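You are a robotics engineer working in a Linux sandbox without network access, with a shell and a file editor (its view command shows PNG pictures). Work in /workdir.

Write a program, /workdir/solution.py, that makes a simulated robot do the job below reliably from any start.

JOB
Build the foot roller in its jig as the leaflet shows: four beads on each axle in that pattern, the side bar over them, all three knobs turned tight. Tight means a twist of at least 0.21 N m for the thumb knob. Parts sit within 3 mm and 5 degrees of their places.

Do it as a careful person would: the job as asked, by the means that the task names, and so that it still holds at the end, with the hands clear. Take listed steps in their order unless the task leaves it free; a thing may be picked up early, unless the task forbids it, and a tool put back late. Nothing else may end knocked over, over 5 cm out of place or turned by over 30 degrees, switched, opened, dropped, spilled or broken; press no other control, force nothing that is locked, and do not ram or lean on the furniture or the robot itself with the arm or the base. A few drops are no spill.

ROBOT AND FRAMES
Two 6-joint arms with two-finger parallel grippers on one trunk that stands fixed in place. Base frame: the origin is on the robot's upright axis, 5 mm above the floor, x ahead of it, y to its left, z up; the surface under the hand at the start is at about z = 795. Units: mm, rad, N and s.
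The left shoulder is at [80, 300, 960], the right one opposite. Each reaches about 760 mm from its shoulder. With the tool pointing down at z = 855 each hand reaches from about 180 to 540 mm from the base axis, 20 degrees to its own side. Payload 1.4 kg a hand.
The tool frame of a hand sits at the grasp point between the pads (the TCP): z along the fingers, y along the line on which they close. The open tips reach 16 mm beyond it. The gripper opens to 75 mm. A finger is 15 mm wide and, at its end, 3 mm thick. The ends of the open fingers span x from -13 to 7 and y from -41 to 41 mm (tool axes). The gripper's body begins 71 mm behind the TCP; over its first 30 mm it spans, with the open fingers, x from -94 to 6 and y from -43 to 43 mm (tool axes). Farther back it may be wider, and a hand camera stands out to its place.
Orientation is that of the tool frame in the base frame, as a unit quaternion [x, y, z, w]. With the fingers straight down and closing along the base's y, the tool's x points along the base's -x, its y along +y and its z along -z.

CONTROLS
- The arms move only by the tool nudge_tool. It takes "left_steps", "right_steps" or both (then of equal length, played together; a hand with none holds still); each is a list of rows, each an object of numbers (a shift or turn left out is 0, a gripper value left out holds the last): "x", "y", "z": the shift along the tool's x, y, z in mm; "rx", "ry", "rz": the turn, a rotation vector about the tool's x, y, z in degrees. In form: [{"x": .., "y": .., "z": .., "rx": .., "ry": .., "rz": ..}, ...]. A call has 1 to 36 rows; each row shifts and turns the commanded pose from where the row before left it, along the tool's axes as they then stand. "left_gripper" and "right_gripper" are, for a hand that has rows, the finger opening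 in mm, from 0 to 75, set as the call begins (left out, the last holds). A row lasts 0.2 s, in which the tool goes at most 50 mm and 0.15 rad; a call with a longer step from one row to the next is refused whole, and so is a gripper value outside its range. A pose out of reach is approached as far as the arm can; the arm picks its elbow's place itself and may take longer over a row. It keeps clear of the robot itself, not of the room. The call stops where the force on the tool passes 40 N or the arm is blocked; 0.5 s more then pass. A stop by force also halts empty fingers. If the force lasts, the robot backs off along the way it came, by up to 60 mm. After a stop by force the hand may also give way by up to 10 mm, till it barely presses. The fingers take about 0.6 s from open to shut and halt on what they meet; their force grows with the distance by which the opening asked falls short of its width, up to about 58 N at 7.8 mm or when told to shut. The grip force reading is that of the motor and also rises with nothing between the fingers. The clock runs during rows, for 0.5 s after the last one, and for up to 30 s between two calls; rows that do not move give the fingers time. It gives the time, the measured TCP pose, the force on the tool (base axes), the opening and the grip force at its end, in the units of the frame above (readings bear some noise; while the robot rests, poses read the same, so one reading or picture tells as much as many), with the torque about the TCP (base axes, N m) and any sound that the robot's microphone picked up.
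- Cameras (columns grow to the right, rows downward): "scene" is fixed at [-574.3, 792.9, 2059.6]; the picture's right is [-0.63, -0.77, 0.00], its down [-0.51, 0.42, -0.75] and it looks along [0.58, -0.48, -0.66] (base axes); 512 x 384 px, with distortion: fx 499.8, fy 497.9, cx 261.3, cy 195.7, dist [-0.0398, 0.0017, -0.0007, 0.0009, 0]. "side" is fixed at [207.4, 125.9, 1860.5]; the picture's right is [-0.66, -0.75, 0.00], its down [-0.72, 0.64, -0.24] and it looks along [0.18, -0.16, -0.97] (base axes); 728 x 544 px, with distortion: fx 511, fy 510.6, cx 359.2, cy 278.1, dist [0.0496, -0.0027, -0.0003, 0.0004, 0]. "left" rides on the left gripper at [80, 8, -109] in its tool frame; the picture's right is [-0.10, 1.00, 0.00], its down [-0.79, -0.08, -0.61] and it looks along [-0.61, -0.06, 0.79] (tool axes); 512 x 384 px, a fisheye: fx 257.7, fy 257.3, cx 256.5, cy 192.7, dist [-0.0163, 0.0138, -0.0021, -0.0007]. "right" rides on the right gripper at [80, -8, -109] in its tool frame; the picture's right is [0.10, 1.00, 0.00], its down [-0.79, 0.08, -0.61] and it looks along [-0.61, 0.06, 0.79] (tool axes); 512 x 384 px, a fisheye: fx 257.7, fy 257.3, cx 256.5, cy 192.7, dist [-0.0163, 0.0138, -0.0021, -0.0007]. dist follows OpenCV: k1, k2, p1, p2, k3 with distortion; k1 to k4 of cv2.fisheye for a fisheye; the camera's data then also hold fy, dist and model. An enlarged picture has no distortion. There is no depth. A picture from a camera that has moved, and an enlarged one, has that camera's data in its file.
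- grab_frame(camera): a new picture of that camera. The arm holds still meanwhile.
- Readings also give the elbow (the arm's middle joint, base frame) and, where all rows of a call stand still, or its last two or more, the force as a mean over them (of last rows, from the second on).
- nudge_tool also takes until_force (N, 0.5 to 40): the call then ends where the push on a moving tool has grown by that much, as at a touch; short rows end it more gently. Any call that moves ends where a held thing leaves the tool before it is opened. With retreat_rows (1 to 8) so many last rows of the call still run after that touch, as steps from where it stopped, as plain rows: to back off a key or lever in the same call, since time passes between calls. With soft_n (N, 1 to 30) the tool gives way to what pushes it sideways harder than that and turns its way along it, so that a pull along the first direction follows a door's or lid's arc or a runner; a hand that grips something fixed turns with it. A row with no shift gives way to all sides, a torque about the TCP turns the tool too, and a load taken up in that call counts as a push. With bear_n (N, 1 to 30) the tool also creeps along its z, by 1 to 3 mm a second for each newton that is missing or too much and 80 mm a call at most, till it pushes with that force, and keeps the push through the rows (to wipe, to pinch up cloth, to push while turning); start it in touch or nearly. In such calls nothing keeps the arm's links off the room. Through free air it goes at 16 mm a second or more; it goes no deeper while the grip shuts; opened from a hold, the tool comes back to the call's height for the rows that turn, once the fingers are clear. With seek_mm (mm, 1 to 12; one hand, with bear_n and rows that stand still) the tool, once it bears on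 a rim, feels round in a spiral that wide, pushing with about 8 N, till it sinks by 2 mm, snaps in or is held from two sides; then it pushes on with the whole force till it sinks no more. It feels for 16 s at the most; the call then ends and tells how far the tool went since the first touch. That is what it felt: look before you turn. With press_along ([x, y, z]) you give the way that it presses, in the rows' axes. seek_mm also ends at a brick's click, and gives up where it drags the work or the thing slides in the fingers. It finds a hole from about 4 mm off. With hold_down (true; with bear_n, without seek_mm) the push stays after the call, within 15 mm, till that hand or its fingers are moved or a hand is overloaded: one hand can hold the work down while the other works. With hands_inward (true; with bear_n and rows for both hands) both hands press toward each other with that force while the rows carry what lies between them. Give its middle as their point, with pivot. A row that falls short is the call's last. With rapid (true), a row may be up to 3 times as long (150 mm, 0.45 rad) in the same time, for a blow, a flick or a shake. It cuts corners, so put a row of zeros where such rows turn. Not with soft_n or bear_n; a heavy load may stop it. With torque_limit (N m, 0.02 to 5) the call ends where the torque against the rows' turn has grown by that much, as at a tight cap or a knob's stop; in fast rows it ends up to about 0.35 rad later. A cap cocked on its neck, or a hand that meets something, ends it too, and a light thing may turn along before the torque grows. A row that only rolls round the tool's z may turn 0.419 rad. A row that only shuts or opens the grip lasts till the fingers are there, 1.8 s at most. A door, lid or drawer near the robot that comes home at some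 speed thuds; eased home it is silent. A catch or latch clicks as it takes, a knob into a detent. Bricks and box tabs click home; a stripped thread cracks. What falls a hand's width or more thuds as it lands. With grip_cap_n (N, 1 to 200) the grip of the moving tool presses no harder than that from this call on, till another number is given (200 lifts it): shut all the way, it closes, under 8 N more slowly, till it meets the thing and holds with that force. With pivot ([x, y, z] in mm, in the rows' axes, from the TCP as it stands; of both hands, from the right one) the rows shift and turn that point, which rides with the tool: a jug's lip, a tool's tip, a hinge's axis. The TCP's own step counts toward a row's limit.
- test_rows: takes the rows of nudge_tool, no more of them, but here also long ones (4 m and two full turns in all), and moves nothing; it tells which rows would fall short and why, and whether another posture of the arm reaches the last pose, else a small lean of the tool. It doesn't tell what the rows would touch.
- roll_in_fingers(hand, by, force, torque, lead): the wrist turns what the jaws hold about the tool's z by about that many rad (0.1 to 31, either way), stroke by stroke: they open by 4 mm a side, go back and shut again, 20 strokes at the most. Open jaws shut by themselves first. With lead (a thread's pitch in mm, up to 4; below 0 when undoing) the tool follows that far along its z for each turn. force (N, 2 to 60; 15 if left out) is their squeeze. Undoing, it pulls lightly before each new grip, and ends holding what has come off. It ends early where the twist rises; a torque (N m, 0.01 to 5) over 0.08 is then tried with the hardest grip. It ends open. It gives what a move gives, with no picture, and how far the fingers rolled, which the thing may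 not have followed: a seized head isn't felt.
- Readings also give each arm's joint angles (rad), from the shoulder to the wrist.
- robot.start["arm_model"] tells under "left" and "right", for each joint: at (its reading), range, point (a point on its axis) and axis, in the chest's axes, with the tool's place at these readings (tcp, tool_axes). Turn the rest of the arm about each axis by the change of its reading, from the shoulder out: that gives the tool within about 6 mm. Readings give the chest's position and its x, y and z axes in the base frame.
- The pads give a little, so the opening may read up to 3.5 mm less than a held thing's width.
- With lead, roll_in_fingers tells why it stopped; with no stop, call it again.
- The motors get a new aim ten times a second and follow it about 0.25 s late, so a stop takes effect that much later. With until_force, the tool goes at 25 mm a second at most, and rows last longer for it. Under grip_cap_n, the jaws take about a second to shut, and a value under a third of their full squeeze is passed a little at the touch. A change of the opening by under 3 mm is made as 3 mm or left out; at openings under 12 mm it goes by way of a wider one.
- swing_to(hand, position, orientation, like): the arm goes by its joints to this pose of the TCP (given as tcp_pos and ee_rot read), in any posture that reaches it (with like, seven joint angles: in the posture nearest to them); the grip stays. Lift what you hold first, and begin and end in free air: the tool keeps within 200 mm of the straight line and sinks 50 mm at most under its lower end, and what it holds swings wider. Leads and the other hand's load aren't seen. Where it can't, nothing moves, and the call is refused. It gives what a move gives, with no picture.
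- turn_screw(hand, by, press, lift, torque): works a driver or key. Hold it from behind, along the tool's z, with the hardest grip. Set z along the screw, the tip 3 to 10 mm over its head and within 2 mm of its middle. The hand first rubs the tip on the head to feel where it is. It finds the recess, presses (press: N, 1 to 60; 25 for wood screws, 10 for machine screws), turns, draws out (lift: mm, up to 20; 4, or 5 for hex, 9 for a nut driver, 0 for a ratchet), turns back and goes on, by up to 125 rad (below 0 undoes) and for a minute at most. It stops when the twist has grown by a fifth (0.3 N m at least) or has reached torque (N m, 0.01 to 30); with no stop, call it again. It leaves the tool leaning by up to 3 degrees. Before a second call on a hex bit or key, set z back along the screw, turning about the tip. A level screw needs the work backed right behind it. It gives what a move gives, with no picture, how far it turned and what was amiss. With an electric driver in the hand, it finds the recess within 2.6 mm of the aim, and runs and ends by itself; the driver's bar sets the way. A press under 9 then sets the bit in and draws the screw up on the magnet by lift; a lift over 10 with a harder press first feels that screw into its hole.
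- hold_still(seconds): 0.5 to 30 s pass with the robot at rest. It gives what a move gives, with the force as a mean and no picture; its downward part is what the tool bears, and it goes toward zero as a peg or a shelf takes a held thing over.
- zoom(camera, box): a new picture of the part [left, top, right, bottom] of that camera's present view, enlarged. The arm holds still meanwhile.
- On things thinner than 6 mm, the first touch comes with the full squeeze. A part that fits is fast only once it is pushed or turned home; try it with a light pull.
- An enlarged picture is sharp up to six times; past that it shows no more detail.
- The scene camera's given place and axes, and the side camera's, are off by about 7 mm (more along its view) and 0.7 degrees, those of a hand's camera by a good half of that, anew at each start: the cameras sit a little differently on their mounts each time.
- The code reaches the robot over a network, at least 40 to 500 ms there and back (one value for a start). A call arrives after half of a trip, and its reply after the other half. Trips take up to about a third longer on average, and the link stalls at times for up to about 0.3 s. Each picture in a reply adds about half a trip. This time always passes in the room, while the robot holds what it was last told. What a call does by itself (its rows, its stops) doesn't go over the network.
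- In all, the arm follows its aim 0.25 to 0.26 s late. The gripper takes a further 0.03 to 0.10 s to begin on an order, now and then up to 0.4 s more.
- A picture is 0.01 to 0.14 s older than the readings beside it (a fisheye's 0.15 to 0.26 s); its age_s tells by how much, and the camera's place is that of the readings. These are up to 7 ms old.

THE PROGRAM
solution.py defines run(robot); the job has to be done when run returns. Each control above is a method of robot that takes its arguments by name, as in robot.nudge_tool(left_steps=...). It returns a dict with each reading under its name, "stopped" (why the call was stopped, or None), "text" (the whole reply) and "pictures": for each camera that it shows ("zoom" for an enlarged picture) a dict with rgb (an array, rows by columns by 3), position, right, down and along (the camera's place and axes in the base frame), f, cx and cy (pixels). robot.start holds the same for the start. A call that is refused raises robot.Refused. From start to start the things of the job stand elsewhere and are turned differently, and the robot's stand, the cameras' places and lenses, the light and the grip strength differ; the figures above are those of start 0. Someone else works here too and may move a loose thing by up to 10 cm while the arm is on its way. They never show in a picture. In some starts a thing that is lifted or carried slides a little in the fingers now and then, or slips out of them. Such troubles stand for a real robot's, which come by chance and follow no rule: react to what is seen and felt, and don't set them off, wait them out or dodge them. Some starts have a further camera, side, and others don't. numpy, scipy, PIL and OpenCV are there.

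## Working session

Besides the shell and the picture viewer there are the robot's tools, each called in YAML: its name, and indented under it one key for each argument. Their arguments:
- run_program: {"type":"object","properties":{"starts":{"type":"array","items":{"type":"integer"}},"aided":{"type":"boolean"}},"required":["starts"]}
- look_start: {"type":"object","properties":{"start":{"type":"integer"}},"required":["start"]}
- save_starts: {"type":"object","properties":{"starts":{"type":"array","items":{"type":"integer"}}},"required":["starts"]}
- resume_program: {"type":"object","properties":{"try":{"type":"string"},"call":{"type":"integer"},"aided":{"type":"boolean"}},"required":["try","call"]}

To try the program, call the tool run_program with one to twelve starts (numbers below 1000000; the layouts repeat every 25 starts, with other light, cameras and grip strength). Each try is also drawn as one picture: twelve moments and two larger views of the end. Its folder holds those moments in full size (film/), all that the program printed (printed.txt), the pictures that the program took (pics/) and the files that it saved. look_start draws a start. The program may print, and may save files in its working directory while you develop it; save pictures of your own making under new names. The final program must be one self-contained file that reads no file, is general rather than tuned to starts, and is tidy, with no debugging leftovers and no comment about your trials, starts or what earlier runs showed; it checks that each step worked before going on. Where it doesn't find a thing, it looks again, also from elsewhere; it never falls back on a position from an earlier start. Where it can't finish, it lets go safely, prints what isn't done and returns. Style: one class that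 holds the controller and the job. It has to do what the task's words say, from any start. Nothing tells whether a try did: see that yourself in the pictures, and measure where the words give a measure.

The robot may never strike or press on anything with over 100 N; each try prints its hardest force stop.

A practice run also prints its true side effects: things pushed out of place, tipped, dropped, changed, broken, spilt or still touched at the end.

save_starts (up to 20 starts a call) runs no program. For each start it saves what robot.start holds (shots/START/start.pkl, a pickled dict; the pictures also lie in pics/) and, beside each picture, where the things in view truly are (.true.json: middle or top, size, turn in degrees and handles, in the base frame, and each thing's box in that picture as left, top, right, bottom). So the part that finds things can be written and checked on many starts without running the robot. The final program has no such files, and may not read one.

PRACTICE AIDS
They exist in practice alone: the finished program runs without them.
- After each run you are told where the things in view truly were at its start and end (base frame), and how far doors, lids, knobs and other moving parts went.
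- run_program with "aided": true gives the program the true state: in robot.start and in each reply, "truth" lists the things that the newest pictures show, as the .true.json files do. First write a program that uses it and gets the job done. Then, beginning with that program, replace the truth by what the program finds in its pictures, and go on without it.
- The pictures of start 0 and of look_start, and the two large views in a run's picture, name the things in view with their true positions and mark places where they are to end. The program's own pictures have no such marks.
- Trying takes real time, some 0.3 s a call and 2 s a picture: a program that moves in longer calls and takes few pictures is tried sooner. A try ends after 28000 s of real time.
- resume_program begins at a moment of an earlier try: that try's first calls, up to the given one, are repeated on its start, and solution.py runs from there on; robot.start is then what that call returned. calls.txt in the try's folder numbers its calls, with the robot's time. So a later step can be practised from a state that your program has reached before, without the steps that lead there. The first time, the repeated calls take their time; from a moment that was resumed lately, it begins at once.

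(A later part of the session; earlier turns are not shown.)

View /tmp/ends.png

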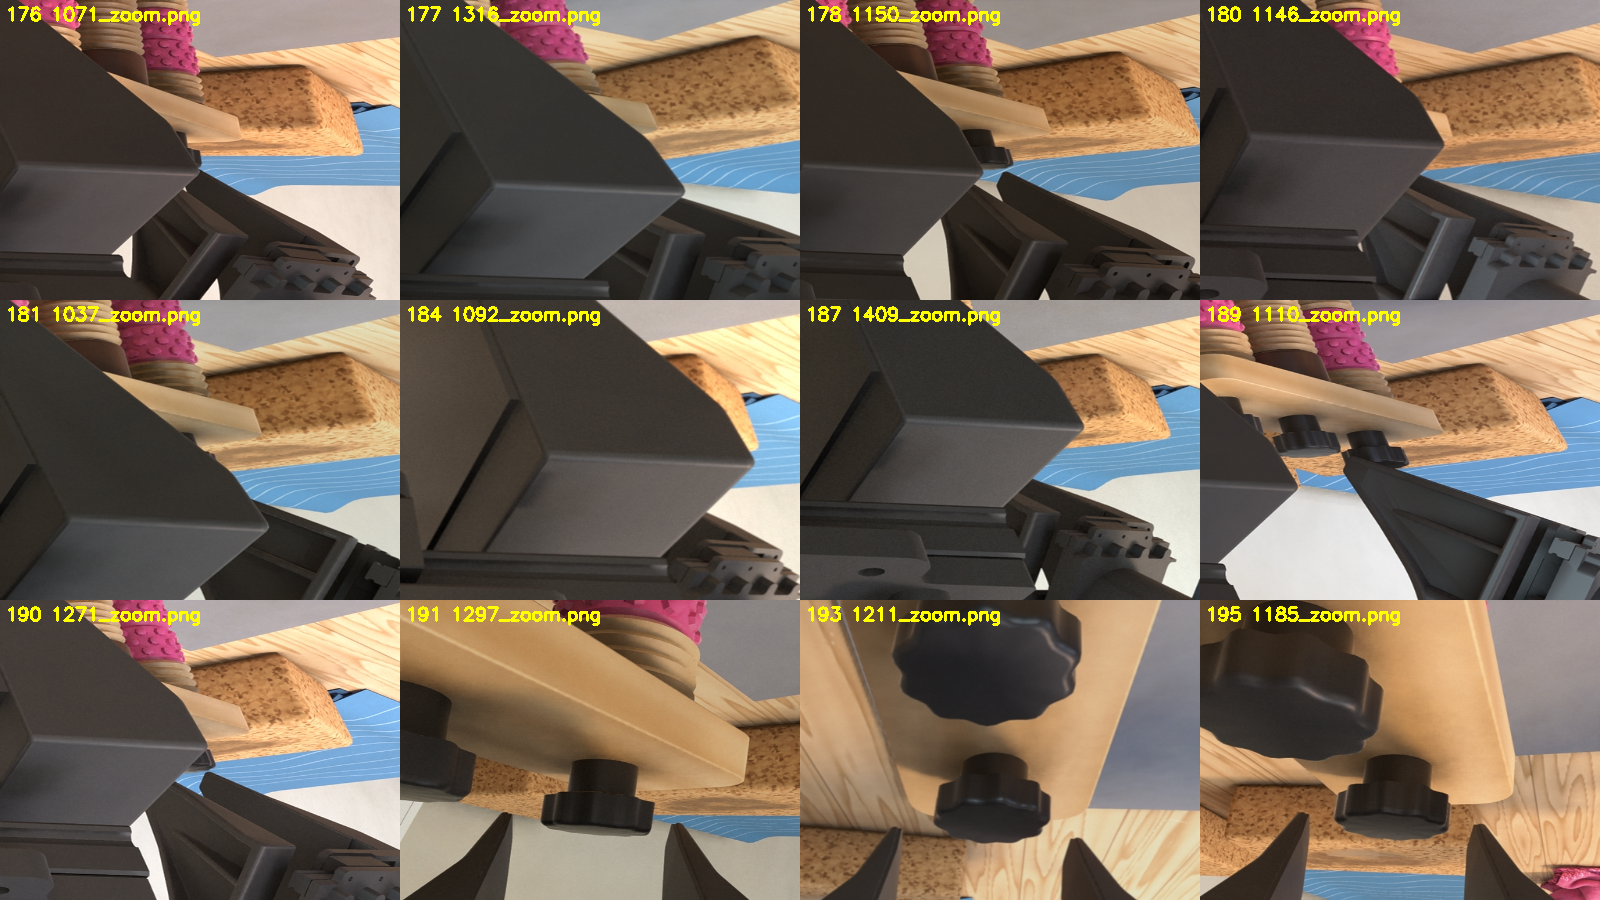

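```bash
cd /workdir && export OMP_NUM_THREADS=1 && sed -i 's/f\[-1\]/f[-2]/g; s#/tmp/ends.png#/tmp/ends2.png#' /tmp/chk.py && python /tmp/chk.py >/dev/null && echo done
```

```text
done
```

View /tmp/ends2.png

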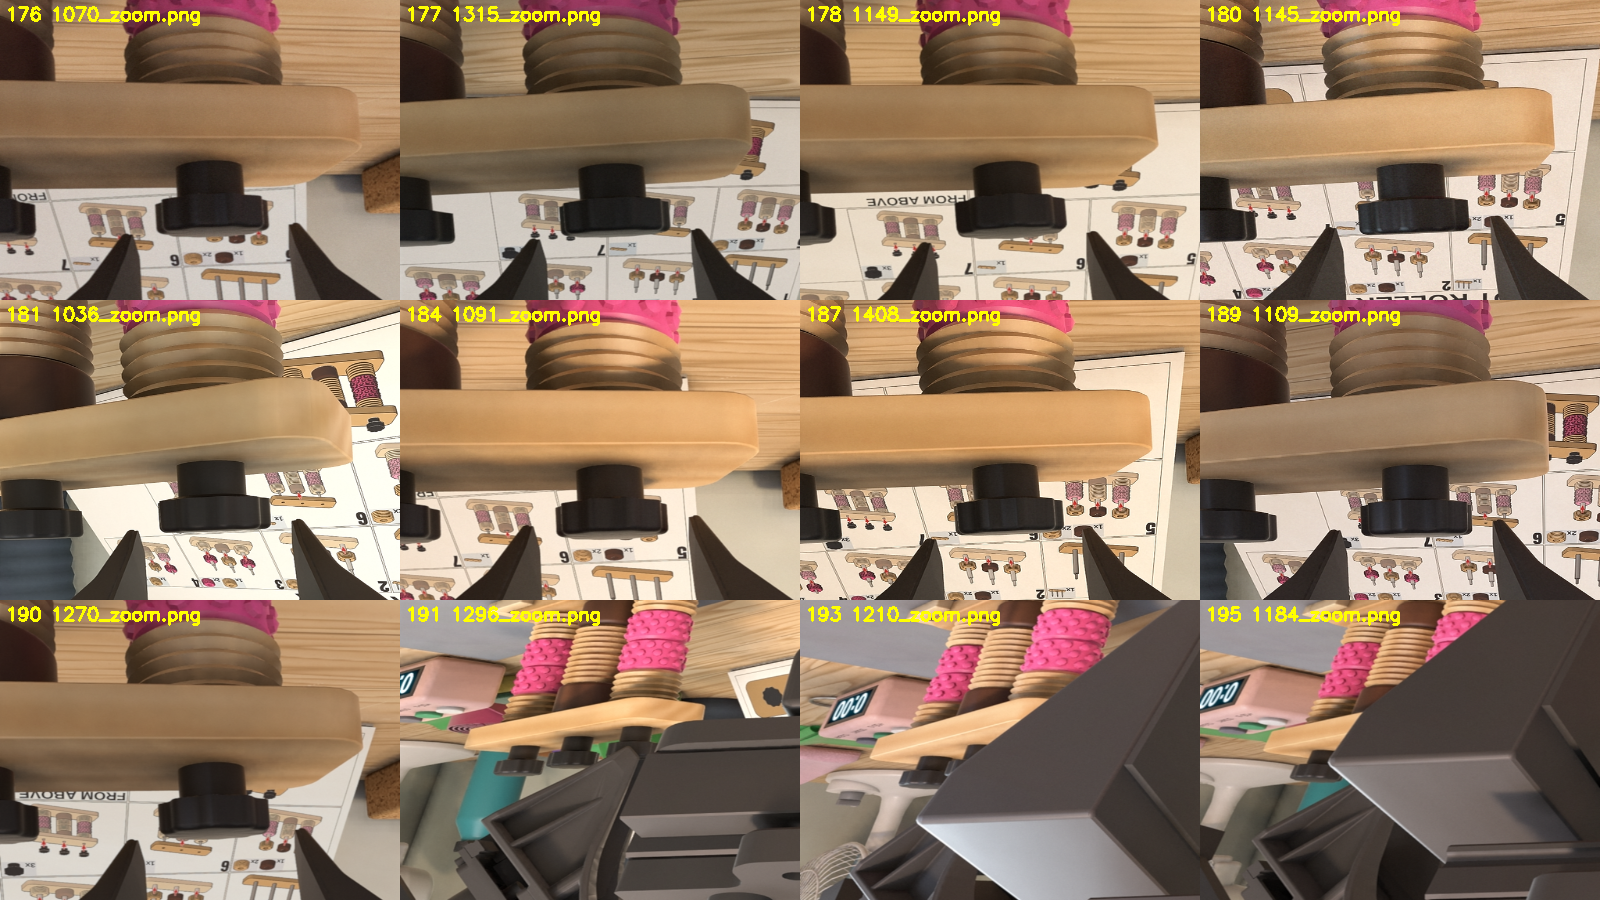

